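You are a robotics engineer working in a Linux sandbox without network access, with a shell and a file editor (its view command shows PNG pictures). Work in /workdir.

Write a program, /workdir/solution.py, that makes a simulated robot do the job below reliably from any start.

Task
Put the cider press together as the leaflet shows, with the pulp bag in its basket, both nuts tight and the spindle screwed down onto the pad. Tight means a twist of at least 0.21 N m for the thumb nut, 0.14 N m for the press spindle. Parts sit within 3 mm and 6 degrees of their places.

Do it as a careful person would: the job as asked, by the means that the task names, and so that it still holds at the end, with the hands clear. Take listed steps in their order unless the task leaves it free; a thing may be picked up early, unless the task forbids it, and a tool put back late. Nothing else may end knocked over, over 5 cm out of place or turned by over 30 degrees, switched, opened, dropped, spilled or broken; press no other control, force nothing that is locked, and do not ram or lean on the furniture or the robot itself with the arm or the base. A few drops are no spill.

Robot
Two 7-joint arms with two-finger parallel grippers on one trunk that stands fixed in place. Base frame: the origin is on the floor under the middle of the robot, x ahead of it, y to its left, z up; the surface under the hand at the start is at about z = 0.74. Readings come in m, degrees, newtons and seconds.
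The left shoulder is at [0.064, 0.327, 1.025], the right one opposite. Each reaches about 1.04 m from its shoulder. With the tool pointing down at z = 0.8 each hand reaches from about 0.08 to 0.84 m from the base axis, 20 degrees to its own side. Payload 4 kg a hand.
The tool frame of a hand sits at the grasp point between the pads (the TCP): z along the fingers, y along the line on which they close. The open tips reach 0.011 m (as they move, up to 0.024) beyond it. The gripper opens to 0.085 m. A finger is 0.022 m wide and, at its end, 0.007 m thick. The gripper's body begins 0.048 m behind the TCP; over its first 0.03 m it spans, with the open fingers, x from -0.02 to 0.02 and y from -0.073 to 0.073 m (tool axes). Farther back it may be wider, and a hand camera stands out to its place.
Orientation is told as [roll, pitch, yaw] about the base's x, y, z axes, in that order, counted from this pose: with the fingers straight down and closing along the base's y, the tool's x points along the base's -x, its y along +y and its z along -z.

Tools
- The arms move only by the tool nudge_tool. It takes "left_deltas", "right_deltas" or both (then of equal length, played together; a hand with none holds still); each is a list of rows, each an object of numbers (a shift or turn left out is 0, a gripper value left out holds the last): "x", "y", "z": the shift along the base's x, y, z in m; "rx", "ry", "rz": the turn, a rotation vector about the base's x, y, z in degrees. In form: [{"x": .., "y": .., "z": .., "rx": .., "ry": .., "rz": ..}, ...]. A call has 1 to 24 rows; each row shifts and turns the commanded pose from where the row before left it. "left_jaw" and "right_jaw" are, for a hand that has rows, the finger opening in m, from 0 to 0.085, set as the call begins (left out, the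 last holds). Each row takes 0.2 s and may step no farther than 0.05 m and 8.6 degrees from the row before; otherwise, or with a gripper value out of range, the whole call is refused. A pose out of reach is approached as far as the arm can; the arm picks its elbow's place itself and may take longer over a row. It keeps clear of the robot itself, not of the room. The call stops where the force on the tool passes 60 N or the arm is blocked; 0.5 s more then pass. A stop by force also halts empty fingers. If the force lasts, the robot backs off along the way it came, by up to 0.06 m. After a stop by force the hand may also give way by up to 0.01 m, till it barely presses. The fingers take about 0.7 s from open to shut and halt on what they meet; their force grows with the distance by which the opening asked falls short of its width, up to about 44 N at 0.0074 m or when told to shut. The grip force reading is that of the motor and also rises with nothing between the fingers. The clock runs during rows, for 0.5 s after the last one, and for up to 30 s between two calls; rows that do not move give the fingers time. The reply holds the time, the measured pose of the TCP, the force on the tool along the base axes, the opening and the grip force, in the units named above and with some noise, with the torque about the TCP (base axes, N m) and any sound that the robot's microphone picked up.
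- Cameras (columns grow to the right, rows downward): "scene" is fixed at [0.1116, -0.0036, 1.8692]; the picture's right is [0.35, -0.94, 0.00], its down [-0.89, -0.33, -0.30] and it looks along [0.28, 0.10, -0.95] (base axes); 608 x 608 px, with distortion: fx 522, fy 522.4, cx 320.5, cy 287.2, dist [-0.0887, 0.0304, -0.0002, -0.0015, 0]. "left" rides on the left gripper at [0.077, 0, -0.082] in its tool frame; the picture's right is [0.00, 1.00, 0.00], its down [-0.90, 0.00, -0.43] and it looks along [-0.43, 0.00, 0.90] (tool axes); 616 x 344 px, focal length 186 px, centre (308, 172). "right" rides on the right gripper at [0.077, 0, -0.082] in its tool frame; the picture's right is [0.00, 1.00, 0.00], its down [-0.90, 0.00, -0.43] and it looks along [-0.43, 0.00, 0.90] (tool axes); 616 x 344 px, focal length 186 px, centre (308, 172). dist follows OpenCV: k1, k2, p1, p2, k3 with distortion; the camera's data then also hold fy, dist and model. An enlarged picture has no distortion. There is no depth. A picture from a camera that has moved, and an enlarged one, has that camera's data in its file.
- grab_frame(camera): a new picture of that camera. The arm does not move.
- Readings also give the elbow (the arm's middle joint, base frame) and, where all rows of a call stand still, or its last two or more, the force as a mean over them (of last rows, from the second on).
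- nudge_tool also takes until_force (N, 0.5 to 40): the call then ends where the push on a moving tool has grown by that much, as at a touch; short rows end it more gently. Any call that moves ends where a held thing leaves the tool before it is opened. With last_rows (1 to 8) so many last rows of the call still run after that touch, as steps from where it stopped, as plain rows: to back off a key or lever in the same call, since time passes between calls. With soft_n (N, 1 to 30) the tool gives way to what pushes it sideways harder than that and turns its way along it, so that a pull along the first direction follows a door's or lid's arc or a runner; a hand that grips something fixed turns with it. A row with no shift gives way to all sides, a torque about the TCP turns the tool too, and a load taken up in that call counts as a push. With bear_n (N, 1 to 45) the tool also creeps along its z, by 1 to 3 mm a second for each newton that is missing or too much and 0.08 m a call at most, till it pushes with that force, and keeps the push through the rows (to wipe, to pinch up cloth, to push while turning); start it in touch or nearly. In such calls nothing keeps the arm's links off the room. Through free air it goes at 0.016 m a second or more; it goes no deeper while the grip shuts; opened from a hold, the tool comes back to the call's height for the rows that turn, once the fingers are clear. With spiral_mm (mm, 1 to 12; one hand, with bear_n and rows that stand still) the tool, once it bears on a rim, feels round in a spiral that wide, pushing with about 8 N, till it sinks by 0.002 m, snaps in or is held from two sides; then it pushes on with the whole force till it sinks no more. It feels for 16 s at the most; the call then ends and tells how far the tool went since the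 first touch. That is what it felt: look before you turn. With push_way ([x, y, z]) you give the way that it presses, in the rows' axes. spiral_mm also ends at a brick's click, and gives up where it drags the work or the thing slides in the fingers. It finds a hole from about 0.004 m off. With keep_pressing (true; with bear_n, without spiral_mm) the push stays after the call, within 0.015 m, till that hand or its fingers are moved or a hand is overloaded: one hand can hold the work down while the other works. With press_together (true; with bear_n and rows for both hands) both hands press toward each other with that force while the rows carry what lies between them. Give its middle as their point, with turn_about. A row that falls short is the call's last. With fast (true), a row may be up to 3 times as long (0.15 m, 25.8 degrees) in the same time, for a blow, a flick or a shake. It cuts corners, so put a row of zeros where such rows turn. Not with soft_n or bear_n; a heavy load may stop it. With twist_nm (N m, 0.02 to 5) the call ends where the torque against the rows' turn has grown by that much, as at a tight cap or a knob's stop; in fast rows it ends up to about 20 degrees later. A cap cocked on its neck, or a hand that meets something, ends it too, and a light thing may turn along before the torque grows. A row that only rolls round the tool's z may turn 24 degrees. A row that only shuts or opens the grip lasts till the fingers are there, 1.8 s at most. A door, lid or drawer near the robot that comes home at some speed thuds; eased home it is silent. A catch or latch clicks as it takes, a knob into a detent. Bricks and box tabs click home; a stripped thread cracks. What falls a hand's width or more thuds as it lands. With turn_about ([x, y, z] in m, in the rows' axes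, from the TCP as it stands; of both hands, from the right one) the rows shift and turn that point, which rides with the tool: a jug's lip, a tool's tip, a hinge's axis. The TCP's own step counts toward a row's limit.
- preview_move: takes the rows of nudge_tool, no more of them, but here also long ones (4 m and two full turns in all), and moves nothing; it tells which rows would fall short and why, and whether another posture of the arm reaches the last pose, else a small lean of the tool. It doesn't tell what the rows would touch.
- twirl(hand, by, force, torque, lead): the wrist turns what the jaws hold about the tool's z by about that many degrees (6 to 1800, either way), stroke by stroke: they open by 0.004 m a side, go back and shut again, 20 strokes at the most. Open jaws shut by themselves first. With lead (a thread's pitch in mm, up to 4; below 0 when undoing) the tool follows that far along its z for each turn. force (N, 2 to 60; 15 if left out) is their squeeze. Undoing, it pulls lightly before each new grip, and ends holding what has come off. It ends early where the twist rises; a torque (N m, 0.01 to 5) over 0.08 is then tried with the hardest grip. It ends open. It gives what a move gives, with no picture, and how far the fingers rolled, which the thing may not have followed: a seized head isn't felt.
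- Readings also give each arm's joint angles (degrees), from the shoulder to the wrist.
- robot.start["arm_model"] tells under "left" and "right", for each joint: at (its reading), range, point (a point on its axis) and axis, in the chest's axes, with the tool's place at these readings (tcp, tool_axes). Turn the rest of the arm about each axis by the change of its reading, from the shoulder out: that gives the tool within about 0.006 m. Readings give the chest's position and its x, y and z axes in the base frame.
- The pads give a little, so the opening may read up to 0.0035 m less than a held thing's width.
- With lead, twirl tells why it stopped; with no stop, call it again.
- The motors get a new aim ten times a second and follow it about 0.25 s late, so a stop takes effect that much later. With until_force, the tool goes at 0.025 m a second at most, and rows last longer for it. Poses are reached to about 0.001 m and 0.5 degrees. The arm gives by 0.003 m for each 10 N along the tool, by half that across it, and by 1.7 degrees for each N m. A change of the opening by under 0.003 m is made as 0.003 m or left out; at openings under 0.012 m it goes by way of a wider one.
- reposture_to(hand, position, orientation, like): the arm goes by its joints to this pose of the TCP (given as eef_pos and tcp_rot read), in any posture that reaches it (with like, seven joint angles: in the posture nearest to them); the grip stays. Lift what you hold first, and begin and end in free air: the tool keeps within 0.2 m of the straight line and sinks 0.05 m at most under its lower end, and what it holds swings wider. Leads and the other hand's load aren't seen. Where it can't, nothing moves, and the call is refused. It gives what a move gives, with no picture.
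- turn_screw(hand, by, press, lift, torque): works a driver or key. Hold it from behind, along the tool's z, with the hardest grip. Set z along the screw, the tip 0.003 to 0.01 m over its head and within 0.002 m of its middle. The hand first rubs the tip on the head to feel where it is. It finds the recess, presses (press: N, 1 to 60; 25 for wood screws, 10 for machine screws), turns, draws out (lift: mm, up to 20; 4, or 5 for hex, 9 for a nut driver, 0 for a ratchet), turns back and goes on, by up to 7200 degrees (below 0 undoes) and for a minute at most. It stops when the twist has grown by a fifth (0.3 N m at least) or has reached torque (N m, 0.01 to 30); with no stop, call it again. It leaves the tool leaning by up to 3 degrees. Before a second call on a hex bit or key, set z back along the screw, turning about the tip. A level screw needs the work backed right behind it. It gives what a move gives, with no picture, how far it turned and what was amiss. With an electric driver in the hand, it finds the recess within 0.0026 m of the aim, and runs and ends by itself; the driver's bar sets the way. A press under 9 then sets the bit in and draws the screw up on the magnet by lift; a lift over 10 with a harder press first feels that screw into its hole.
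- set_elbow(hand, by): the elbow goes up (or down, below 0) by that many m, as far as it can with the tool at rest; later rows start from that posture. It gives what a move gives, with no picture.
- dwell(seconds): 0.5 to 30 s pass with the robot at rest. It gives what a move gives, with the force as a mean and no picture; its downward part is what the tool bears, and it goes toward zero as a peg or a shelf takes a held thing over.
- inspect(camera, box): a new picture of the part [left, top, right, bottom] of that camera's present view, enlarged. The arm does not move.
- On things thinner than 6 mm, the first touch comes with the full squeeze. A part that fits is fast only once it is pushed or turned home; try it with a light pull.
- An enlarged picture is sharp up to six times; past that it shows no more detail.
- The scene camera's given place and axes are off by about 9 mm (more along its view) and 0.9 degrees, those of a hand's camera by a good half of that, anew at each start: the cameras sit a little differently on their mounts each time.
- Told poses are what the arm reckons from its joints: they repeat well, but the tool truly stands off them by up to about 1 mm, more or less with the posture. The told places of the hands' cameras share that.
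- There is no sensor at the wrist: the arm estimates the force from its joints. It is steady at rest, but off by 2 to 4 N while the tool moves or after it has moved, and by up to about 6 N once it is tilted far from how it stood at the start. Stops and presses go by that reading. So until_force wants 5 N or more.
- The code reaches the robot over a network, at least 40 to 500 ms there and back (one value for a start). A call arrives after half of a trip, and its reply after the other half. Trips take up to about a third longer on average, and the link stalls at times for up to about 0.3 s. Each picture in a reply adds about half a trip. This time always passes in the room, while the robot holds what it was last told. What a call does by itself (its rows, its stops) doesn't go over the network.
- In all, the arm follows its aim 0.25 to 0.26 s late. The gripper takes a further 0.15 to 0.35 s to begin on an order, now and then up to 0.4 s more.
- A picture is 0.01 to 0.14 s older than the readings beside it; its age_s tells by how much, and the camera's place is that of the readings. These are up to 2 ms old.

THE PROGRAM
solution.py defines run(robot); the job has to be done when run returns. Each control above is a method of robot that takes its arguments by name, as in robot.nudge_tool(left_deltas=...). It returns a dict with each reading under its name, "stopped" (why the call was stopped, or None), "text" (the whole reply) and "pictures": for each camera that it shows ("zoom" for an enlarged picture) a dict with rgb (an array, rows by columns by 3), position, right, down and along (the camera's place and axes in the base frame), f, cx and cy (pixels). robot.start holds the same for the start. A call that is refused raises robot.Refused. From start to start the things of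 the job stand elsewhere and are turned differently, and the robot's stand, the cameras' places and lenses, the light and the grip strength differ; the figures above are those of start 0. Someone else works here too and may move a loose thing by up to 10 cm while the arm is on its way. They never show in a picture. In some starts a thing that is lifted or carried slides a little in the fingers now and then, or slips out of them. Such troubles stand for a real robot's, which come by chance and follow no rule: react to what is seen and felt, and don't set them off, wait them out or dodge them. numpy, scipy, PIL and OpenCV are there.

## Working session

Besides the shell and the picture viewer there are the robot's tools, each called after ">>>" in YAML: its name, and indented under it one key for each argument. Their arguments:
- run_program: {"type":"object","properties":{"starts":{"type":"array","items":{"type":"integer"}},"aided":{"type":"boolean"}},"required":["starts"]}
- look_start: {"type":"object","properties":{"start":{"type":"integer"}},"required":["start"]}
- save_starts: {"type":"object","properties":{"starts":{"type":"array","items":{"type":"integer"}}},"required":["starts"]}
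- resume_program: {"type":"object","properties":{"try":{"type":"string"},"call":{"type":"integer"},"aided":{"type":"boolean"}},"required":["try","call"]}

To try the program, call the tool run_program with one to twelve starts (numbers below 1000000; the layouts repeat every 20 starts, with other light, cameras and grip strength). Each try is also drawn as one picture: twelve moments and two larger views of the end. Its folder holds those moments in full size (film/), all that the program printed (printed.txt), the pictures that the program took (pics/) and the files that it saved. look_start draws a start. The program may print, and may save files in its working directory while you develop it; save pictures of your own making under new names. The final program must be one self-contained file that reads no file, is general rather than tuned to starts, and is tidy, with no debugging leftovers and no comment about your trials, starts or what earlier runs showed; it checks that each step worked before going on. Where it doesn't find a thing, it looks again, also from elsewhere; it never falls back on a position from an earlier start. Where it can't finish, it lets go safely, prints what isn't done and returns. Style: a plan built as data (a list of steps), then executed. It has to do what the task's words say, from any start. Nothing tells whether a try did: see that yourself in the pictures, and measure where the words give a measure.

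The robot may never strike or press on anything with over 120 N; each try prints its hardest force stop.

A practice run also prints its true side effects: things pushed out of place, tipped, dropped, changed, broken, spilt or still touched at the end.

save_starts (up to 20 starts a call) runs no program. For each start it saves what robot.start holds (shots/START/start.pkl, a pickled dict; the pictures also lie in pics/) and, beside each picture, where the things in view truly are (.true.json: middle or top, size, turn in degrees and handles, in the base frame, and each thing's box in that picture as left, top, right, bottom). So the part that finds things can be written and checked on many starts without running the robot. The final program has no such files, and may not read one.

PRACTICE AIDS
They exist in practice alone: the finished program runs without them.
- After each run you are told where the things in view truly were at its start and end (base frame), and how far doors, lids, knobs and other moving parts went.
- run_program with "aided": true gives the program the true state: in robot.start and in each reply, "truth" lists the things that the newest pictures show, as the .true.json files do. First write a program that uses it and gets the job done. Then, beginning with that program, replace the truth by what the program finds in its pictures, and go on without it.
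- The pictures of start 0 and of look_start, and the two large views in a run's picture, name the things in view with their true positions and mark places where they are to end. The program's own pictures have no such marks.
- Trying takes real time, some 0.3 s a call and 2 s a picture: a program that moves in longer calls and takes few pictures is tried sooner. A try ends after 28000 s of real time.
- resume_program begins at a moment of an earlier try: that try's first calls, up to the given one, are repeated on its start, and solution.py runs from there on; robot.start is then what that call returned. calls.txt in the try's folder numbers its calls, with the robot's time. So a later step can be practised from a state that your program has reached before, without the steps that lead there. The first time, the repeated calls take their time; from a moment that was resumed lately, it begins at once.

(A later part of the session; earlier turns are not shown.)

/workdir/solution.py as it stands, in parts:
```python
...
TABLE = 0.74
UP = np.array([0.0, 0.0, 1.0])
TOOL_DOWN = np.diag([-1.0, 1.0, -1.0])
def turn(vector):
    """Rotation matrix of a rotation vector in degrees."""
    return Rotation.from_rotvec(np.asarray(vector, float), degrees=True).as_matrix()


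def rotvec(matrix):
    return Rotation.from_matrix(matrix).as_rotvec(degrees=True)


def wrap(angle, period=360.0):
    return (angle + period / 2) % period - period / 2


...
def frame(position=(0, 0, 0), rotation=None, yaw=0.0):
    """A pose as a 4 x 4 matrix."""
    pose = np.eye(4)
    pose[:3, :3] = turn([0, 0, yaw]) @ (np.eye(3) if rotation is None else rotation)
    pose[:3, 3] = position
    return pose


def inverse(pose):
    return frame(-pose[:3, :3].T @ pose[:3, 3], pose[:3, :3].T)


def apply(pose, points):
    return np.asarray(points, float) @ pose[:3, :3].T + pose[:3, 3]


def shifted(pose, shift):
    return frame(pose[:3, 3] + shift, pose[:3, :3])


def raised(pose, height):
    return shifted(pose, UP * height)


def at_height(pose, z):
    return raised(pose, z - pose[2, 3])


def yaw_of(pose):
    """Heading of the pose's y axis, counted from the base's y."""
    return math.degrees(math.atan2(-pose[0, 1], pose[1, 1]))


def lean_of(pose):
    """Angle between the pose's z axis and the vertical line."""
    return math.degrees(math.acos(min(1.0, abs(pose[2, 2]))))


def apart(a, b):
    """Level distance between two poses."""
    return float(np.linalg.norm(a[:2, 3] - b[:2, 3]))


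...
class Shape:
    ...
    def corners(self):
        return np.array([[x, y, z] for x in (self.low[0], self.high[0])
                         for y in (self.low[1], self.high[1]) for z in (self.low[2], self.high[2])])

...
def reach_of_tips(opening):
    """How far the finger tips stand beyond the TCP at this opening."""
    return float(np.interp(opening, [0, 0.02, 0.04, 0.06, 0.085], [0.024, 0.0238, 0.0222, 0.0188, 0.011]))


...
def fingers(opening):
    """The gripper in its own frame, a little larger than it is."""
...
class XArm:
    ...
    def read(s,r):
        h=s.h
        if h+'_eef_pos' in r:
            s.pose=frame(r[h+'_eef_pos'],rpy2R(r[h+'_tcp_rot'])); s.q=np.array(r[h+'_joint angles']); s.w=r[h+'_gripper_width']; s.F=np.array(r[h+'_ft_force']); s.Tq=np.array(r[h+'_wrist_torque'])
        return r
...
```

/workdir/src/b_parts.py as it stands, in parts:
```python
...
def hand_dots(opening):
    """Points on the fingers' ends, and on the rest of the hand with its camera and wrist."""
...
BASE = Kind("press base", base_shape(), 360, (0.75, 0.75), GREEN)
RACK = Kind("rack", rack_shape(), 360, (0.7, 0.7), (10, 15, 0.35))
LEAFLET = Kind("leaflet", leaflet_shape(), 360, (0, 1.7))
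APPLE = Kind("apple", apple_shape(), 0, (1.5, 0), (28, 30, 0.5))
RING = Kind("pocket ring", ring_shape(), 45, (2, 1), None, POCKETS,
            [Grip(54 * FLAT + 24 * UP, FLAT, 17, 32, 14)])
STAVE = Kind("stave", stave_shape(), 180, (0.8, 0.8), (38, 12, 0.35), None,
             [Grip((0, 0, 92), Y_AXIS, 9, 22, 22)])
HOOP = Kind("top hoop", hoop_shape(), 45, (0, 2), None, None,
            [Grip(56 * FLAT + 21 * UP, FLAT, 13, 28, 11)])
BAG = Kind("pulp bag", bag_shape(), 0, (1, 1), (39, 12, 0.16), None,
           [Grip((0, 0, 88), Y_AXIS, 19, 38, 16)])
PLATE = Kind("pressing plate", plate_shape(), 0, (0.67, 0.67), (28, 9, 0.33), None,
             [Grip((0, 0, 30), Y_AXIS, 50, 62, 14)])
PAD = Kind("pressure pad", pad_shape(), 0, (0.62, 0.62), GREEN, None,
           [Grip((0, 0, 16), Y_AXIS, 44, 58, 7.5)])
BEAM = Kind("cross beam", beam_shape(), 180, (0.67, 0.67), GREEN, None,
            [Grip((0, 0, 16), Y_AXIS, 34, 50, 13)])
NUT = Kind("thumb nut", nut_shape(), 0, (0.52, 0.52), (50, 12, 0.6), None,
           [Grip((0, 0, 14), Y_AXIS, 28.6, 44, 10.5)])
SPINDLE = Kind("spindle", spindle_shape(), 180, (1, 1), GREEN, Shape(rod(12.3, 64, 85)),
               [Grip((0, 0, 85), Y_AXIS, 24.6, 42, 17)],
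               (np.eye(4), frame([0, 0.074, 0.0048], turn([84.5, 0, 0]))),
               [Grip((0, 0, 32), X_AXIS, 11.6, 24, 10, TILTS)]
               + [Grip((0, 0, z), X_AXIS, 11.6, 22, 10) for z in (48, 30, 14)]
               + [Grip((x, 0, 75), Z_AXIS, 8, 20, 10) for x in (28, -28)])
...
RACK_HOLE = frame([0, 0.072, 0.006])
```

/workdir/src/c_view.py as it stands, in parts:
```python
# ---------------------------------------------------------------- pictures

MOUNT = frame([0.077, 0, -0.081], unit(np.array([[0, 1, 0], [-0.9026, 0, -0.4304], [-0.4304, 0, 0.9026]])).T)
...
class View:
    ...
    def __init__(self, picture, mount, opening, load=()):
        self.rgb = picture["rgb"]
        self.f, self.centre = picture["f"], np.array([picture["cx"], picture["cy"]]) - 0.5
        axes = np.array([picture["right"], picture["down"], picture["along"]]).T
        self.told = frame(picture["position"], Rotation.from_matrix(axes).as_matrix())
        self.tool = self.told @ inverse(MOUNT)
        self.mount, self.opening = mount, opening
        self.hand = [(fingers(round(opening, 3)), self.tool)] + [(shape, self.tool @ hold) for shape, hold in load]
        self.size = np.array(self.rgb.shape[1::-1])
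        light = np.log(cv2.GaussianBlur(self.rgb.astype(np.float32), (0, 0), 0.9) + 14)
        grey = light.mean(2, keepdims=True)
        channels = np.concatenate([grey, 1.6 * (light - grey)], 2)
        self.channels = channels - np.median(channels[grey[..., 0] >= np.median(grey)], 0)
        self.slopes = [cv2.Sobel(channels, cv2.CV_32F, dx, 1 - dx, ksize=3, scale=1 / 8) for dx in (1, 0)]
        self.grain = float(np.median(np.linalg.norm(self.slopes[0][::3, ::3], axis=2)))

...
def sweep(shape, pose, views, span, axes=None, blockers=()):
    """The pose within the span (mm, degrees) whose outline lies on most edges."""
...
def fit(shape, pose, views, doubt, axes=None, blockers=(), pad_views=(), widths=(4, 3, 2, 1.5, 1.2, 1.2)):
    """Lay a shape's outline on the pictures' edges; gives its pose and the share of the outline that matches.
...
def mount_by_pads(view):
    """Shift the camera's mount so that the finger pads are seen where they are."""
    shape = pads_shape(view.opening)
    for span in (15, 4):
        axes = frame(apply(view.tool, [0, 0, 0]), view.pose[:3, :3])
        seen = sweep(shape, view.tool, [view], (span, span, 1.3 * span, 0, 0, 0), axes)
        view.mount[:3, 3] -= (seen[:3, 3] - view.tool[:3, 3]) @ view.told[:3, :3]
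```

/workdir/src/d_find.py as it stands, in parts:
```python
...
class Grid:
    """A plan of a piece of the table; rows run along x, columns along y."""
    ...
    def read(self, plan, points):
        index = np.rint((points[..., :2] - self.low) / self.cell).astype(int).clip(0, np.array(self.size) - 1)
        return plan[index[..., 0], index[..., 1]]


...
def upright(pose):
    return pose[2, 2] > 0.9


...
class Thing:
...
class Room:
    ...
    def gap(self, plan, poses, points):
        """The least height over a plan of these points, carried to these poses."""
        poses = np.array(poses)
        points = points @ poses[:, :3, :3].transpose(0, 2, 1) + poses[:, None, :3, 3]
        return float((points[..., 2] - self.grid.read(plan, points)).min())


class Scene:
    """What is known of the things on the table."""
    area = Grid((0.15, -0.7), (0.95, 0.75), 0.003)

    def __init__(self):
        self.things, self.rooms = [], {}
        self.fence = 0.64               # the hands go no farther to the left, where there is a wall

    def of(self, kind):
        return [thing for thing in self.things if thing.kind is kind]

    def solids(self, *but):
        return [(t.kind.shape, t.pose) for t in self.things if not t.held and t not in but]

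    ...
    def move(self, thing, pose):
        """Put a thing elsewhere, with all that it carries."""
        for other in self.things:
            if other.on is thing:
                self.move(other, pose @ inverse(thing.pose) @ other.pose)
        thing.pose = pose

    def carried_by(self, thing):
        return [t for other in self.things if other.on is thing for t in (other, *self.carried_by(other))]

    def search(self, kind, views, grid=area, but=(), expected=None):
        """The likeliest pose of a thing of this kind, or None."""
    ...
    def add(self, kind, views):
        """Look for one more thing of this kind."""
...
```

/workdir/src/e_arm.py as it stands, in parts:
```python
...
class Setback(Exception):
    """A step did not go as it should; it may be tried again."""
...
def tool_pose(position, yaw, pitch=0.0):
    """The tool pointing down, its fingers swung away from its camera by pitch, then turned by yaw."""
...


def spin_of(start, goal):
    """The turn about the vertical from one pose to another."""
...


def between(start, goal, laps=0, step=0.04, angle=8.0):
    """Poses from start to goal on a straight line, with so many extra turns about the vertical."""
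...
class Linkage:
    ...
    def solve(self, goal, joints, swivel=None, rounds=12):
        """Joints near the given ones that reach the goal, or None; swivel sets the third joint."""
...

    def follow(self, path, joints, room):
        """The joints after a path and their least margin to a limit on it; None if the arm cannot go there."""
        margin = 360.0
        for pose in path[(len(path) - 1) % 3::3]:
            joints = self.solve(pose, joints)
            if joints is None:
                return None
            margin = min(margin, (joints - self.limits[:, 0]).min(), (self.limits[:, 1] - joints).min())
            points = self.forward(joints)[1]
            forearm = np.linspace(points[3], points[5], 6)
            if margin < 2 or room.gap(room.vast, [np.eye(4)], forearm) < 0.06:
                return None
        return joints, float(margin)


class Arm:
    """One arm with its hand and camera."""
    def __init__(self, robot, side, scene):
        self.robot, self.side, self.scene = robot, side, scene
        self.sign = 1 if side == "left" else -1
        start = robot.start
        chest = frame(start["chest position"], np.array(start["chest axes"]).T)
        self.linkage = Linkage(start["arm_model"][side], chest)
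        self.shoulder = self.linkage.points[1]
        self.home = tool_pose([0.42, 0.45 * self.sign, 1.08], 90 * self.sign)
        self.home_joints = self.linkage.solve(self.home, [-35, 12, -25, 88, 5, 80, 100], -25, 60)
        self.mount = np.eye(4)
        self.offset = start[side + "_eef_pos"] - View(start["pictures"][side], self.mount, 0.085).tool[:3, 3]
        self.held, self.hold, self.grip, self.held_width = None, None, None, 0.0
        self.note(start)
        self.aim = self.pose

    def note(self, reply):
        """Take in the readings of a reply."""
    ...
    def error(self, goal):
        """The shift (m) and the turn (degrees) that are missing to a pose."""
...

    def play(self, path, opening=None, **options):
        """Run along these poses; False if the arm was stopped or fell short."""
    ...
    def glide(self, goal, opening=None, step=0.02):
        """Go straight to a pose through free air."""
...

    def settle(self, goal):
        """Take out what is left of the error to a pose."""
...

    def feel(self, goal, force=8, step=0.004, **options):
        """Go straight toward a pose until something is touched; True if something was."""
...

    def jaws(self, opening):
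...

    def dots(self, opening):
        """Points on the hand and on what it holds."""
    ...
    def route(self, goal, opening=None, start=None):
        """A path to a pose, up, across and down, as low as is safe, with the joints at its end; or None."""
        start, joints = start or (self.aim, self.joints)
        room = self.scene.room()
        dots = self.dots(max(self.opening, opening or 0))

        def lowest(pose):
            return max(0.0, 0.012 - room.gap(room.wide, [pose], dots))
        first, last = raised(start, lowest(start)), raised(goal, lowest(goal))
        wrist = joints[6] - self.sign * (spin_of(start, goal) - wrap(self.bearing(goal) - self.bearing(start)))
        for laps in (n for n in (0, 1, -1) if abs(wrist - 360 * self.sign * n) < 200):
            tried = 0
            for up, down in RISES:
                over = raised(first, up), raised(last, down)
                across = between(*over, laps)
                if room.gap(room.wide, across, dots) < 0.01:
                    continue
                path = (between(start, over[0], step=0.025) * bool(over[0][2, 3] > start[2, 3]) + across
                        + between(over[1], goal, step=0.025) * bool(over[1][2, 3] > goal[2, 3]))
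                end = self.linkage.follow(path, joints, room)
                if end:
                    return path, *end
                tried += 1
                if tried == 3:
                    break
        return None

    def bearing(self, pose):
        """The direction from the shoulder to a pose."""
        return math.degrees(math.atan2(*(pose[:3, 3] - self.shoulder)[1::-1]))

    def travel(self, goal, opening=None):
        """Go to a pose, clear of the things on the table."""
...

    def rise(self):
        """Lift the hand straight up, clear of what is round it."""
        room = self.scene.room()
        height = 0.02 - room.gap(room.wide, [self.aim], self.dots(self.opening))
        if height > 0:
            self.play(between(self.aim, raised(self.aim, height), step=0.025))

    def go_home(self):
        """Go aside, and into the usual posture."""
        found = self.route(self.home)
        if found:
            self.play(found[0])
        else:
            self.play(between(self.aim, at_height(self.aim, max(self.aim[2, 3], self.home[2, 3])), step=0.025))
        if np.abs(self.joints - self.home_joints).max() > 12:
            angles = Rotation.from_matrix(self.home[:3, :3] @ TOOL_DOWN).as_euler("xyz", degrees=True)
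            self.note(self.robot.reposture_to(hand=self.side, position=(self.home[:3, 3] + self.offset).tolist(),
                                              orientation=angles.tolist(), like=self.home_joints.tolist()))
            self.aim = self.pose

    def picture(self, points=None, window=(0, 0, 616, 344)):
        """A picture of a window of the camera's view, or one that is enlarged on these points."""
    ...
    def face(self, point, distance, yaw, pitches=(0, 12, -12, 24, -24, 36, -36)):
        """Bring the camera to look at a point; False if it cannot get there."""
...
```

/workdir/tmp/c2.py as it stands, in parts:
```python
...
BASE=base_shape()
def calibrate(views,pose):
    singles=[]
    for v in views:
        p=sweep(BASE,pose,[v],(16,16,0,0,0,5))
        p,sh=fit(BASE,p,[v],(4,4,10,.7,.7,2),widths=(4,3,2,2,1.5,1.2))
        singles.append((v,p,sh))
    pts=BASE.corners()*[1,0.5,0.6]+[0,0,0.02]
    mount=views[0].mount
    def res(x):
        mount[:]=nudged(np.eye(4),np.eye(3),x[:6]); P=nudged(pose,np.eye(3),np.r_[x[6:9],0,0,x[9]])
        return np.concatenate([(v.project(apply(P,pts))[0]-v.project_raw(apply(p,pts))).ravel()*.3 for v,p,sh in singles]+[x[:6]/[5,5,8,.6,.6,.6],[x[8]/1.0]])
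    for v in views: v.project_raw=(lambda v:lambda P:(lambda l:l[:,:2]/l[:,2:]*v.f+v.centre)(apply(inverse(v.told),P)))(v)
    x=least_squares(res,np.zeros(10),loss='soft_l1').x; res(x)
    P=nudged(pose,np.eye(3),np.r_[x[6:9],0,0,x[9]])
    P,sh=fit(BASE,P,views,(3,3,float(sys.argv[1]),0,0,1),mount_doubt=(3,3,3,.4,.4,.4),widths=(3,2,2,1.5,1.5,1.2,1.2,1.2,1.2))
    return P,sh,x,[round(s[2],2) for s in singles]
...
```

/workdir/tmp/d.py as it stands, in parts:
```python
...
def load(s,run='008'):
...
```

```bash
cd /workdir && python3 - <<'E'
p='/workdir/src/e_arm.py'
s=open(p).read()
s=s.replace('''        def lowest(pose):
            return max(0.0, 0.012 - room.gap(room.wide, [pose], dots))
        first, last = raised(start, lowest(start)), raised(goal, lowest(goal))
''','''        first, last = room.above(start, dots), room.above(goal, dots)
''')
s=s.replace('''    def bearing(self, pose):''','''    def wrist_at(self, pose):
        """About where the last joint stands at a pose."""
        spin = spin_of(self.home, pose) - wrap(self.bearing(pose) - self.bearing(self.home))
        return wrap(self.home_joints[6] - self.sign * spin)

    def reaches(self, path):
        """Whether the arm can follow these poses in its usual posture, with room to spare."""
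        laps = round((self.home_joints[6] - self.wrist_at(path[0])) * self.sign / 360 - spin_of(self.home, path[0]) / 360)
        room = self.scene.room()
        found = self.linkage.solve_along(between(self.home, path[0], laps, 0.15, 30), self.home_joints)
        found = found is not None and self.linkage.follow([p for p in path for _ in range(3)], found, room)
        return bool(found) and found[1] > 4

    def bearing(self, pose):''')
s=s.replace('''    def follow(self, path, joints, room):''','''    def solve_along(self, path, joints):
        for pose in path:
            joints = None if joints is None else self.solve(pose, joints)
        return joints

    def follow(self, path, joints, room):''')
s=s.replace('''        room = self.scene.room()
        height = 0.02 - room.gap(room.wide, [self.aim], self.dots(self.opening))
        if height > 0:
            self.play(between(self.aim, raised(self.aim, height), step=0.025))
''','''        self.play(between(self.aim, self.above(raised(self.aim, least)), step=0.015))

    def above(self, pose, opening=None):
        return self.scene.room().above(pose, self.dots(self.opening if opening is None else opening))
''').replace("def rise(self):","def rise(self, least=0.0):")
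open(p,'w').write(s)
p='/workdir/src/d_find.py'
s=open(p).read()
s=s.replace('''

class Scene:''','''
    def above(self, pose, points):
        """The pose, raised till these points are well clear."""
        return raised(pose, max(0.0, 0.012 - self.gap(self.wide, [pose], points)))


class Scene:''')
open(p,'w').write(s)
E
cat > src/f_work.py <<'E'
# ---------------------------------------------------------------- the work

@dataclasses.dataclass
class Place:
    """Where a thing is to be set down."""
    on: Thing
    seat: np.ndarray                    # its pose there, in the frame of what it goes on
    lead: float                         # how far above that the two first meet
    lean: float                         # how far the hand may lean there
    turns: list

    def pose(self):
        return self.on.pose @ self.seat if self.on else self.seat


@dataclasses.dataclass
class Grasp:
    arm: Arm
    grip: Grip
    tool: np.ndarray
    place: Place


class Job:
    def __init__(self, robot):
        self.scene = Scene()
        self.arms = [Arm(robot, side, self.scene) for side in ("left", "right")]
        self.views = []

    # ------------------------------------------------------------ looking

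    def scan(self, arm, x=0.48, yaw=90):
        """Pictures of this arm's half of the table."""
        views = []
        for y in (0.47, 0.26, 0.04):
            pose = tool_pose([0, 0, 0], arm.sign * yaw, -12)
            pose = shifted(pose, [x, arm.sign * y, 1.14] - apply(pose @ MOUNT, [0, 0, 0]))
            if arm.route(pose, 0.085):
                arm.travel(pose, 0.085)
                views.append(arm.picture(window=(90, 0, 526, 244)))
        return views

    def calibrate(self, arm, views):
        """Find how the camera sits on the hand, from the finger pads and from views round the base."""
        arm.jaws(0.06)
        pads = [arm.picture(window=(180, 165, 436, 308))]
        mount_by_pads(pads[0])
        base = self.scene.search(BASE, views)
        if base is None:
            raise Setback("the press base is not to be seen")
        middle, round_views = apply(base, [0, 0, 0.05]), []
        for yaw in (30, 130, 215, 300):
            if arm.face(middle, 0.33, arm.bearing(base) + arm.sign * yaw):
                round_views.append(arm.picture(apply(base, BASE.shape.corners() * [0.9, 0.9, 0.6])))
        arm.jaws(0.085)
        pads.append(arm.picture(window=(160, 160, 456, 325)))
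        seen = [refine(BASE, base, [view], (), 12)[0] for view in round_views]
        base = mount_by_turns(round_views, seen)
        fit(BASE.shape, base, round_views + views[-1:], (3, 3, 1, 0, 0, 1), pad_views=pads, widths=(4, 3, 3, 2, 2, 1.5, 1.2, 1.2, 1.2))

    def survey(self):
        """Calibrate the cameras and find all that is on the table."""
        for arm in self.arms:
            arm.go_home()
        for arm in self.arms:
            views = self.scan(arm)
            self.calibrate(arm, views)
            self.views += views
            arm.go_home()
        for kind, count in INVENTORY:
            while len(self.scene.of(kind)) < count and self.scene.add(kind, self.views):
                pass

    def locate(self, thing, views):
        """Find a thing in these views, near where it was."""
        scene = self.scene
        if thing.on:
            self.locate(thing.on, views)
            pose, share = refine(thing.kind, thing.pose, views, scene.solids(thing), 3)
            pose = pose if share > 0.3 else None
        else:
            grid = Grid(thing.pose[:2, 3] - 0.27, thing.pose[:2, 3] + 0.27, 0.003)
            pose = scene.search(thing.kind, views, grid, [thing, *scene.carried_by(thing)], thing.pose)
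        if pose is None:
            raise Missing(thing)
        scene.move(thing, pose)

    def check_hold(self, arm, view):
        """See how the thing sits in the fingers."""
        kind, pose = arm.held.kind, view.tool @ arm.hold
        axes = view.tool @ frame([0, 0, reach_of_tips(arm.opening) - arm.grip.depth / 2000])
        found = fit(kind.shape, pose, [view], (1.5, 0.5, 1.5, 1, 1.5, 0.5), axes)
        slid = sweep(kind.shape, pose, [view], (8, 0, 8, 0, 8, 0), axes)
        slid = fit(kind.shape, slid, [view], (1.5, 0.5, 1.5, 1, 1.5, 0.5), axes)
        arm.hold = inverse(view.tool) @ (slid if slid[1] > 1.08 * found[1] else found)[0]

    # ------------------------------------------------------------ choosing

    def landings(self, arm, place, hold, opening):
        """Tool poses that bring a thing to its place, best first."""
        room = self.scene.room()
        tools = [place.pose() @ spin @ inverse(hold) for spin in place.turns]
        tools = [t for t in tools if t[2, 2] < 0 and lean_of(t) <= place.lean]
        for tool in sorted(tools, key=lambda t: abs(arm.wrist_at(t) - 20)):
            if (room.gap(room.near, [tool], hand_dots(opening)[1]) > 0.004
                    and arm.reaches([raised(tool, place.lead + 0.06), tool])):
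                yield tool

    def grasp_for(self, arm, thing, place, near=None):
        """The best way for this arm to take a thing and bring it to a place, or None."""
        kind, options = thing.kind, []
        turns, grips = (kind.turns(), kind.grips) if upright(thing.pose) else ([np.eye(4)], kind.lying_grips)
        for (rank, grip), spin, flip in itertools.product(enumerate(grips), turns, (0, 180)):
            point = apply(thing.pose @ spin, np.array(grip.point) / 1000)
            across = (thing.pose @ spin)[:3, :3] @ grip.across
            depth = min(grip.depth / 1000, point[2] - TABLE - 0.0015)
            for order, pitch in enumerate(grip.pitches):
                tool = tool_pose(point, math.degrees(math.atan2(-across[0], across[1])) + flip, pitch)
                along = (depth - 0.011 * abs(math.sin(math.radians(pitch)))) / math.cos(math.radians(pitch))
                tool = tool @ frame([0, 0, along - reach_of_tips(grip.width / 1000)])
                cost = 60 * ((order + 1) // 2) + 10 * rank + abs(arm.wrist_at(tool) - 20)
                if near is not None:
                    cost = np.linalg.norm(rotvec(tool[:3, :3] @ near[:3, :3].T)) + 1000 * apart(tool, near)
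                options.append((cost, len(options), grip, tool))
        room = self.scene.room(thing, *([thing.on] if thing.on else []))
        for _, _, grip, tool in sorted(options):
            ends, rest = hand_dots(grip.opening / 1000)
            if room.gap(room.tight, [tool], ends) < 0.0005 or room.gap(room.near, [tool], rest) < 0.004:
                continue
            if next(self.landings(arm, place, inverse(tool) @ thing.pose, grip.opening / 1000), None) is None:
                continue
            if arm.reaches([raised(tool, 0.06), tool]):
                return Grasp(arm, grip, tool, place)
        return None

    def choose(self, thing, place):
        """A grasp that brings a thing to its place, or else a stage nearer to it."""
        arms = sorted(self.arms, key=lambda arm: np.linalg.norm(arm.shoulder - thing.pose[:3, 3]))
        for stage in itertools.chain([place], self.fixtures(thing), self.spots(thing, place, arms[0])):
            for arm in arms[:1 + (abs(thing.pose[1, 3]) < 0.2)]:
                grasp = self.grasp_for(arm, thing, stage)
                if grasp:
                    return grasp
        raise Setback(f"there is no way to take the {thing.kind.name}")

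    def fixtures(self, thing):
        """Places in the rack where a lying thing can be stood up."""
        if thing.kind is SPINDLE and not upright(thing.pose):
            for rack in self.scene.of(RACK):
                yield Place(rack, raised(RACK_HOLE, 0.004), 0.017, 60, [frame(yaw=yaw) for yaw in range(0, 360, 15)])

    def spots(self, thing, place, arm):
        """Free places on the table from which a thing could be taken better."""
        room = self.scene.room(thing)
        free = cv2.distanceTransform(np.uint8(room.tight < TABLE + 0.002), cv2.DIST_L2, 3) * room.grid.cell
        points = room.grid.points(TABLE)[::10, ::10].reshape(-1, 3)
        points = points[[cv2.pointPolygonTest(self.outline, tuple(p[:2]), False) > 0 for p in points]]
        merit = room.grid.read(free, points).clip(0, 0.13) - 0.3 * np.abs(
            np.linalg.norm(points[:, :2] - arm.shoulder[:2], axis=1) - 0.42) - 0.05 * np.abs(points[:, 1] - thing.pose[1, 3])
        middle = apply(thing.pose, thing.kind.shape.corners().mean(0) * UP) * [1, 1, 0]
        radius = np.linalg.norm((apply(thing.pose, thing.kind.dots) - middle)[:, :2], axis=1).max()
        merit -= room.grid.read(free, points) < radius + 0.02
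        for _ in range(3):
            point = points[merit.argmax()]
            if merit.max() < -0.5:
                return
            merit -= np.linalg.norm(points - point, axis=1) < 0.1
            for yaw in (0, 30, -30, 60, -60, 90, -90, 120, -120, 150, -150, 180):
                pose = frame(point * [1, 1, 0], yaw=yaw) @ frame(-middle) @ thing.pose
                there, thing.held = Thing(thing.kind, pose), True
                better = any(self.grasp_for(arm, there, stage) for stage in (place, *self.fixtures(there)))
                thing.held = False
                if better:
                    yield Place(None, pose, 0.0, 60, [np.eye(4)])

    # ------------------------------------------------------------ handling

    def take(self, thing, place):
        """Pick a thing up; gives the grasp, which tells where it goes."""
        grasp = self.choose(thing, place)
        for _ in range(4):
            arm, opening, before = grasp.arm, grasp.grip.opening / 1000, thing.pose
            for other in self.arms:
                if other is not arm and apart(other.aim, other.home) > 0.01:
                    other.go_home()
            if upright(thing.pose):
                arm.travel(arm.above(raised(grasp.tool, grasp.grip.depth / 1000 + 0.04), opening), opening)
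                self.locate(thing, [arm.picture()])
            else:
                self.locate(thing, self.look_round(arm, thing))
            if apart(before, thing.pose) < 0.012:
                grasp = self.grasp_for(arm, thing, grasp.place, grasp.tool)
                if grasp:
                    break
            grasp = self.choose(thing, place)
        else:
            raise Setback(f"the {thing.kind.name} does not keep still")
        self.close_on(thing, grasp)
        return grasp

    def look_round(self, arm, thing, distance=0.24):
        """Pictures of a thing from two sides."""
        middle, views = apply(thing.pose, thing.kind.shape.corners().mean(0)), []
        for yaw in (120, 230, 180, 60, 300):
            if len(views) < 2 and arm.face(middle, distance, arm.bearing(thing.pose) + arm.sign * yaw):
                views.append(arm.picture(middle + np.array([(-1, -1, 0), (-1, 1, 0), (1, -1, 0), (1, 1, 0)]) * 0.09))
        return views

    def close_on(self, thing, grasp):
        arm, grip, tool = grasp.arm, grasp.grip, grasp.tool
        mouth = raised(tool, grip.depth / 1000 + 0.008)
        if apart(arm.aim, tool) > 0.015 or np.linalg.norm(arm.error(tool)[1]) > 6:
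            arm.travel(arm.above(mouth, grip.opening / 1000), grip.opening / 1000)
        arm.glide(at_height(tool, arm.aim[2, 3]), grip.opening / 1000)
        touched = arm.feel(mouth, step=0.005) or arm.feel(tool)
        if touched and arm.pose[2, 3] - tool[2, 3] > 0.0025:
            arm.rise(0.02)
            raise Setback(f"the fingers met something on their way to the {thing.kind.name}")
        arm.settle(raised(tool, 0.001 * touched))
        arm.jaws(0.0)
        if abs(arm.opening + 0.001 - grip.width / 1000) > 0.004:
            arm.jaws(grip.opening / 1000)
            arm.rise(0.02)
            raise Setback(f"the fingers missed the {thing.kind.name}")
        hold = inverse(arm.pose) @ thing.pose
        hold[1, 3] -= apply(inverse(arm.pose) @ tool, [0, 0, 0])[1]
        arm.held, arm.hold, arm.grip, arm.held_width = thing, hold, grip, arm.opening
        thing.held, thing.on = True, None
        arm.rise(0.03)

    def line_up(self, arm, place, near=None):
        """Hold the thing over its place and look at both; gives the tool's pose for the seat."""
        thing = arm.held

        def landing(near):
            if near is not None:
                tools = [place.pose() @ spin @ inverse(arm.hold) for spin in place.turns]
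                return min(tools, key=lambda t: np.linalg.norm(rotvec(t[:3, :3] @ near[:3, :3].T)))
            for tool in self.landings(arm, place, arm.hold, arm.grip.opening / 1000):
                if arm.route(arm.above(raised(tool, place.lead + 0.015))):
                    return tool
            raise Setback(f"the {thing.kind.name} cannot be brought to its place like this")
        tool, views = landing(near), []
        for offset in ((0.025, 0.045, 0), (0.025, -0.045, 0)) if thing.kind is BEAM else ((0, 0, 0),):
            arm.travel(arm.above(raised(tool @ frame(offset), place.lead + 0.015)))
            points = [apply(pose, thing.kind.shape.corners()) for pose in (thing.pose, place.pose())]
            if place.on and place.on.kind is not RACK:
                points.append(apply(place.on.pose, place.on.kind.shape.corners() * [0.9, 0.9, 1]))
            views.append(arm.picture(np.concatenate(points)))
        self.check_hold(arm, views[-1])
        if place.on:
            pose, share = refine(place.on.kind, place.on.pose, views, self.scene.solids(place.on), 5)
            if share < 0.35:
                raise Missing(place.on)
            self.scene.move(place.on, pose)
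        return landing(tool)

    def lower(self, arm, place, tool):
        """Bring the held thing down to its seat; True if it got there."""
        arm.glide(at_height(tool, arm.aim[2, 3]))
        mouth = raised(tool, place.lead + 0.005)
        if not arm.feel(mouth, step=0.005):
            arm.settle(mouth)
            arm.feel(raised(arm.aim, -place.lead - 0.011), force=10, step=0.0025)
        slack = min(0.0035, place.lead / 2) if place.lead else 0.012
        if 0 < arm.pose[2, 3] - tool[2, 3] - slack < place.lead + 0.003:
            arm.play([arm.aim] * 2, bear_n=10, spiral_mm=3, push_way=[0, 0, -1])
            arm.aim = arm.pose
        return arm.pose[2, 3] - tool[2, 3] < slack

    def let_go(self, arm, on=None):
        thing, arm.held = arm.held, None
        thing.held, thing.on = False, on
        arm.jaws(arm.grip.opening / 1000)
        arm.rise(arm.grip.depth / 1000 + 0.035)

    def put(self, arm, place):
        """Set the held thing down at a place."""
        thing, tool = arm.held, None
        for _ in range(3):
            tool = self.line_up(arm, place, tool)
            if self.lower(arm, place, tool):
                self.let_go(arm, place.on)
                return
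            arm.rise(0.01)
        raise Setback(f"the {thing.kind.name} does not go into its place")

    def fetch(self, thing, place):
        """Get a thing into a hand in such a way that it can go to its place; gives that arm."""
        for _ in range(4):
            grasp = self.take(thing, place)
            if grasp.place is place:
                return grasp.arm
            self.put(grasp.arm, grasp.place)
        raise Setback(f"the {thing.kind.name} cannot be taken the right way")

    def fit_part(self, step):
        thing = next(t for t in self.scene.of(step.kind) if not t.fitted)
        place = Place(self.scene.of(step.on)[0], step.seat, step.lead, step.lean, step.kind.turns())
        arm = self.fetch(thing, place)
        self.put(arm, place)
        self.confirm(arm, thing, place)
        thing.fitted = True

    def confirm(self, arm, thing, place):
        """See that a thing sits where it belongs."""
        view = arm.picture(apply(thing.pose, thing.kind.shape.corners() * 1.2))
        seat = min((place.pose() @ spin for spin in place.turns),
                   key=lambda pose: np.linalg.norm(pose[:3, :3] - thing.pose[:3, :3]))
        pose, share = refine(thing.kind, seat, [view], self.scene.solids(thing), 4)
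        self.scene.move(thing, pose)
        self.last = (seat, pose, share)
E
cat > src/g_plan.py <<'E'
# ---------------------------------------------------------------- the plan

@dataclasses.dataclass
class Step:
    text: str
    action: callable
    kind: Kind
    on: Kind
    seat: np.ndarray                    # the part's pose in the frame of what it goes on
    lead: float                         # how far above that the two first meet
    lean: float = 17                    # how far the hand may lean there


INVENTORY = [(BASE, 1), (LEAFLET, 1), (RACK, 1), (BEAM, 1), (RING, 1), (HOOP, 1), (PLATE, 1), (BAG, 1), (APPLE, 5),
             (NUT, 2), (PAD, 1), (SPINDLE, 1)]
PLAN = [
    Step("set the pocket ring round the boss", Job.fit_part, RING, BASE, frame([0, 0, 0.036]), 0.006),
    *[Step(f"stand stave {k + 1} in its pocket", Job.fit_part, STAVE, RING,
           frame(yaw=22.5 + 45 * k) @ frame([0.054, 0, 0.003], yaw=90), 0.021) for k in range(8)],
    Step("set the top hoop on the staves", Job.fit_part, HOOP, RING, frame([0, 0, 0.077]), 0.018),
    Step("put the pulp bag in the basket", Job.fit_part, BAG, BASE, frame([0, 0, 0.042]), 0.09),
    Step("lay the pressing plate on the bag", Job.fit_part, PLATE, BASE, frame([0, 0, 0.105]), 0.03),
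    Step("set the pressure pad on the plate", Job.fit_part, PAD, PLATE, frame([0, 0, 0.023]), 0.007),
    Step("lay the cross beam over the studs", Job.fit_part, BEAM, BASE, frame([0, 0, 0.157]), 0.025),
]
E
python3 - <<'E'
p='/workdir/src/c_view.py'
s=open(p).read()
s+='''

def mount_by_turns(views, poses):
    """Turn the camera's mount about the TCP so that a thing's poses, as seen from several sides, agree; gives that pose."""
    rates, places = [], []
    for view, pose in zip(views, poses):
        ray = pose[:3, 3] + 0.05 * UP - view.pose[:3, 3]
        moves = np.radians(np.cross(view.tool[:3, :3].T[:2], pose[:3, 3] + 0.05 * UP - view.tool[:3, 3]))
        rates.append(np.c_[np.eye(2), -(moves - np.outer(moves[:, 2] / ray[2], ray))[:, :2].T])
        places.append(pose[:2, 3])
    rates = np.concatenate([*rates, np.eye(4)[2:] * 0.0005])
    x, y, *tilt = np.linalg.lstsq(rates, np.concatenate([*places, [0, 0]]), rcond=None)[0]
    views[0].mount[:] = inverse(MOUNT) @ frame(rotation=turn([*tilt, 0])) @ MOUNT @ views[0].mount
    return frame([x, y, TABLE], poses[0][:3, :3])
'''
open(p,'w').write(s)
p='/workdir/src/e_arm.py'
s=open(p).read()
s=s.replace('''RISES =''','''class Missing(Setback):
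    def __init__(self, thing):
        super().__init__(f"the {thing.kind.name} is not where it was")
        self.thing = thing


RISES =''')
open(p,'w').write(s)
p='/workdir/src/f_work.py'
s=open(p).read()
s=s.replace('''                pass

    def locate''','''                pass
        self.outline = cv2.convexHull(np.float32([t.pose[:2, 3] for t in self.scene.things if t.kind is not APPLE]))

    def locate''')
open(p,'w').write(s)
E
cat > dbg.py <<'E'

# ---- development harness
import pickle, time as _time, traceback, base64, zlib
np.set_printoptions(suppress=True, linewidth=200, precision=4)
_print = print
def log(*a):
    with open('log.txt', 'a') as f: f.write(' '.join(str(x) for x in a).replace('array', '') + '\n')
def print(*a): log('PRINT', *a); _print(*a)
PICS = []; STATE = {'n': 0, 'truth': None, 'job': None}
def short(v):
    if isinstance(v, list) and v and isinstance(v[0], dict):
        return f"{len(v)}r" + str([round(sum(r.get(k, 0) for r in v) * m, 1) for k, m in (('x', 1e3), ('y', 1e3), ('z', 1e3), ('rx', 1), ('ry', 1), ('rz', 1))]).replace(' ', '')
    return round(v, 4) if isinstance(v, float) else v
class Spy:
    def __init__(s, robot): s.r = robot; s.start = robot.start; s.Refused = robot.Refused; STATE['truth'] = robot.start.get('truth')
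    def __getattr__(s, name):
        def call(**k):
            r = getattr(s.r, name)(**k); STATE['n'] += 1
            if r.get('truth'): STATE['truth'] = r['truth']
            h = k.get('hand') or k.get('camera') or ('left' if 'left_deltas' in k else 'right')
            t = f"  #{STATE['n']} {name[:6]} {h[0]} " + ' '.join(f"{a.replace(h + '_', '')}={short(v)}" for a, v in k.items() if a not in ('hand', 'camera', 'like', 'position', 'orientation'))
            if h + '_eef_pos' in r:
                arm = [a for a in STATE['job'].arms if a.side == h][0]
                R = Rotation.from_euler('xyz', r[h + '_tcp_rot'], degrees=True).as_matrix() @ TOOL_DOWN
                t += f" t={r['time_s']} p={(1e3 * (r[h + '_eef_pos'] - arm.offset)).round(1)} e={(1e3 * (r[h + '_eef_pos'] - arm.offset - arm.aim[:3, 3])).round(1)}{rotvec(R @ arm.aim[:3, :3].T).round(1)} F={np.round(r[h + '_ft_force']).astype(int)} Tz={r[h + '_wrist_torque'][2]} w={r[h + '_gripper_width'] * 1e3:.1f} q={np.round(r[h + '_joint angles']).astype(int)}"
                extra = r['text'].split('chest axes')[-1].split('\n', 1)[-1]
                extra = ' | '.join(l for l in extra.split('\n') if l.strip() and not l.startswith('truth'))[:400]
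                if r['stopped'] or extra: t += f" STOP={r['stopped']} {extra}"
            log(' '.join(t.split()).replace('[ ', '['))
            return r
        return call
def d6(a, b):
    D = inverse(a) @ b
    return np.r_[1e3 * D[:3, 3], rotvec(D[:3, :3])].round(1)
def true_of(thing):
    T = [t for t in STATE['truth'] or [] if t['name'] == thing.kind.name and 'centre' in t]
    if not T: return ''
    c = apply(thing.pose, thing.kind.shape.corners().mean(0) * ([1, 1, 1] if thing.kind is BASE else UP)); t = min(T, key=lambda t: np.linalg.norm(t['centre'] - c))
    return f"true-est {(1e3 * (t['centre'] - c)).round(1)} yaw {wrap(t['yaw'] - yaw_of(thing.pose), thing.kind.period or 1):.1f} tilt {t.get('tilt')} c {t['centre']}"
def after(cls, name, fn):
    old = getattr(cls, name)
    def new(s, *a, **k):
        t0 = _time.process_time(); pre = fn.pre(s, *a, **k) if hasattr(fn, 'pre') else None
        r = old(s, *a, **k); fn(s, r, pre, _time.process_time() - t0, *a, **k); return r
    setattr(cls, name, new)
def _pic(s, v, pre, dt, *a, **k):
    PICS.append(dict(n=STATE['n'], hand=s.side, jpg=cv2.imencode('.png', v.rgb)[1], f=v.f, centre=v.centre, told=v.told, mount=s.mount.copy(), w=s.opening, held=s.held and (s.held.kind.name, s.hold),
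                     things=[(t.kind.name, t.pose.copy(), t.held) for t in s.scene.things], truth=STATE['truth']))
after(Arm, 'picture', _pic)
after(Job, 'calibrate', lambda s, r, pre, dt, arm, v: log('CAL', arm.side, d6(np.eye(4), arm.mount), np.round(rotvec(arm.mount[:3, :3]), 2), f'{dt:.1f}s'))
after(Job, 'survey', lambda s, r, pre, dt: [log('FOUND', t.kind.name, t.pose[:3, 3].round(3), round(yaw_of(t.pose)), round(lean_of(t.pose)), true_of(t)) for t in s.scene.things if t.kind is not STAVE])
def _loc(s, r, pre, dt, t, v): log('LOCATE', t.kind.name, d6(pre, t.pose), true_of(t), f'{dt:.1f}s')
_loc.pre = lambda s, t, v: t.pose
after(Job, 'locate', _loc)
def _hold(s, r, pre, dt, arm, v): log('HOLD', d6(np.eye(4), frame([0, 0, -0.018]) @ arm.hold @ inverse(pre) @ frame([0, 0, 0.018])), true_of(Thing(arm.held.kind, v.tool @ arm.hold)))
_hold.pre = lambda s, arm, v: arm.hold
after(Job, 'check_hold', _hold)
after(Job, 'choose', lambda s, g, pre, dt, t, p: log('CHOOSE', t.kind.name, g.arm.side, g.grip.point, 'yaw', round(yaw_of(g.tool)), 'lean', round(lean_of(g.tool)), 'final' if g.place is p else ('stage', g.place.pose()[:3, 3]), f'{dt:.1f}s'))
after(Job, 'lower', lambda s, r, pre, dt, arm, p, tool: log('LOWER', r, (1e3 * (arm.pose[:3, 3] - tool[:3, 3])).round(1)))
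after(Job, 'confirm', lambda s, r, pre, dt, arm, t, p: log('CONFIRM', t.kind.name, d6(s.last[0], s.last[1]), round(s.last[2], 2), true_of(t)))
_refine = refine
def refine(kind, pose, views, blockers, span=8):
    p, sh = _refine(kind, pose, views, blockers, span)
    if STATE.get('verbose'): log('   refine', kind.name, d6(pose, p), round(sh, 2))
    return p, sh
KINDS = {k.name: k for k in list(globals().values()) if isinstance(k, Kind)}
def snapshot(job, k):
    T = job.scene.things
    return dict(k=k, n=STATE['n'], fence=job.scene.fence, outline=job.outline, things=[(t.kind.name, t.pose, T.index(t.on) if t.on else None, t.fitted) for t in T],
                arms=[dict(mount=a.mount, offset=a.offset, aim=a.aim) for a in job.arms], start=STATE['start'])
RESUME = None
def prepare(robot):
    spy = Spy(robot); snap = RESUME and pickle.loads(zlib.decompress(base64.b64decode(RESUME)))
    if snap: spy.start = snap['start']
    STATE['start'] = {k: v for k, v in spy.start.items() if k not in ('pictures', 'truth', 'text')}
    STATE['start']['pictures'] = {h: {**spy.start['pictures'][h], 'rgb': np.zeros((9, 9, 3), np.uint8)} for h in ('left', 'right')}
    job = STATE['job'] = Job(spy)
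    if snap:
        STATE['n'] = snap['n']; job.scene.fence = snap['fence']; job.outline = snap['outline']
        job.scene.things = [Thing(KINDS[n], p, None, False, f) for n, p, o, f in snap['things']]
        for t, (n, p, o, f) in zip(job.scene.things, snap['things']): t.on = None if o is None else job.scene.things[o]
        for a, d in zip(job.arms, snap['arms']):
            a.mount[:] = d['mount']; a.offset = d['offset']; a.aim = d['aim']
        r = robot.start if 'left_eef_pos' in robot.start else spy.dwell(seconds=0.5)
        for a in job.arms: a.note(r)
    return job, snap
def run(robot):
    job, snap = prepare(robot); snaps = {}
    try:
        if not snap: job.survey()
        STATE['verbose'] = True
        for k, step in enumerate(PLAN):
            if snap and k < snap['k']: continue
            snaps[k] = snapshot(job, k)
            if k >= LAST: break
            log('STEP', k, step.text, 'after call', STATE['n'])
            step.action(job, step)
        else: snaps[len(PLAN)] = snapshot(job, len(PLAN))
        extra(job)
    except Exception:
        log(traceback.format_exc()); _print(traceback.format_exc()[-600:])
    pickle.dump(dict(pics=PICS, snaps=snaps), open('log.pkl', 'wb'))
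LAST = 99
def extra(job): pass
E
cat > build.py <<'E'
#!/usr/bin/env python3
"""build.py [final] | [last=K] [resume=runs/xxx:K] [extra=file]"""
import sys,glob,pickle,zlib,base64
a=dict(x.split('=') if '=' in x else (x,1) for x in sys.argv[1:])
s='\n'.join(open(f).read() for f in sorted(glob.glob('/workdir/src/[a-z]_*.py')))
if 'final' not in a:
    s+=open('/workdir/dbg.py').read()
    if 'last' in a: s+=f"\nLAST={a['last']}\n"
    if 'resume' in a:
        d,k=a['resume'].split(':'); sn=pickle.load(open(d+'/log.pkl','rb'))['snaps'][int(k)]
        s+=f"\nRESUME={base64.b64encode(zlib.compress(pickle.dumps(sn)))!r}\n"; print('resume at call',sn['n'])
    if 'extra' in a: s+=open(a['extra']).read()
open('/workdir/solution.py','w').write(s); compile(s,'solution.py','exec')
E
chmod +x build.py; ./build.py last=3
```

```text
(no output)
```

>>> run_program:
  starts: [4]
  aided: true

```text
start 4: the program ran to its end; ended at 207 s after 110 calls; force stops 0; side effects: cp stave is still touched; picture: runs/010_start4/film.png
truly, at the start (base frame, m): press base middle [0.397, -0.035, 0.831], turned 179.0 degrees; pocket ring middle [0.341, 0.22, 0.752], turned -82.0 degrees; stave middle [0.475, 0.375, 0.792], turned -91.0 degrees; stave middle [0.474, 0.309, 0.792], turned -91.0 degrees; stave middle [0.474, 0.243, 0.792], turned -91.0 degrees; stave middle [0.473, 0.177, 0.792], turned -91.0 degrees; stave middle [0.52, 0.375, 0.792], turned -91.0 degrees; stave middle [0.519, 0.309, 0.792], turned -91.0 degrees; stave middle [0.519, 0.243, 0.792], turned -91.0 degrees; stave middle [0.518, 0.177, 0.792], turned -91.0 degrees; top hoop middle [0.388, -0.29, 0.75], turned 79.0 degrees; pulp bag middle [0.333, 0.401, 0.784], turned -51.0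 degrees; pressing plate middle [0.338, -0.518, 0.755], turned -56.0 degrees; pressure pad middle [0.639, -0.162, 0.748], turned 69.0 degrees; cross beam middle [0.529, -0.312, 0.748], turned -81.0 degrees; thumb nut middle [0.62, -0.306, 0.747], turned -24.0 degrees
truly, at the end (base frame, m): press base middle [0.397, -0.035, 0.831], turned 179.0 degrees; pocket ring middle [0.397, -0.046, 0.788], turned -91.0 degrees; stave middle [0.446, -0.018, 0.85], turned -68.0 degrees; stave middle [0.474, 0.309, 0.792], turned -91.0 degrees; stave middle [0.474, 0.243, 0.792], turned -91.0 degrees; stave middle [0.473, 0.177, 0.792], turned -91.0 degrees; stave middle [0.52, 0.375, 0.792], turned -91.0 degrees; stave middle [0.519, 0.309, 0.792], turned -91.0 degrees; stave middle [0.519, 0.243, 0.792], turned -91.0 degrees; stave middle [0.518, 0.177, 0.792], turned -91.0 degrees; top hoop middle [0.388, -0.29, 0.75], turned 79.0 degrees; pulp bag middle [0.333, 0.401, 0.784], turned -51.0 degrees; pressing plate middle [0.338, -0.518, 0.755], turned -56.0 degrees; pressure pad middle [0.639, -0.162, 0.748], turned 69.0 degrees; cross beam middle [0.529, -0.312, 0.748], turned -81.0 degrees; thumb nut middle [0.62, -0.306, 0.747], turned -24.0 degrees
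Traceback (most recent call last):
  File "solution.py", line 1497, in run
    step.action(job, step)
    ~~~~~~~~~~~^^^^^^^^^^^
  File "solution.py", line 1363, in fit_part
    self.put(arm, place)
    ~~~~~~~~^^^^^^^^^^^^
  File "solution.py", line 1348, in put
    raise Setback(f"the {thing.kind.name} does not go into its place")
<run_path>.Setback: the stave does not go into its place
```

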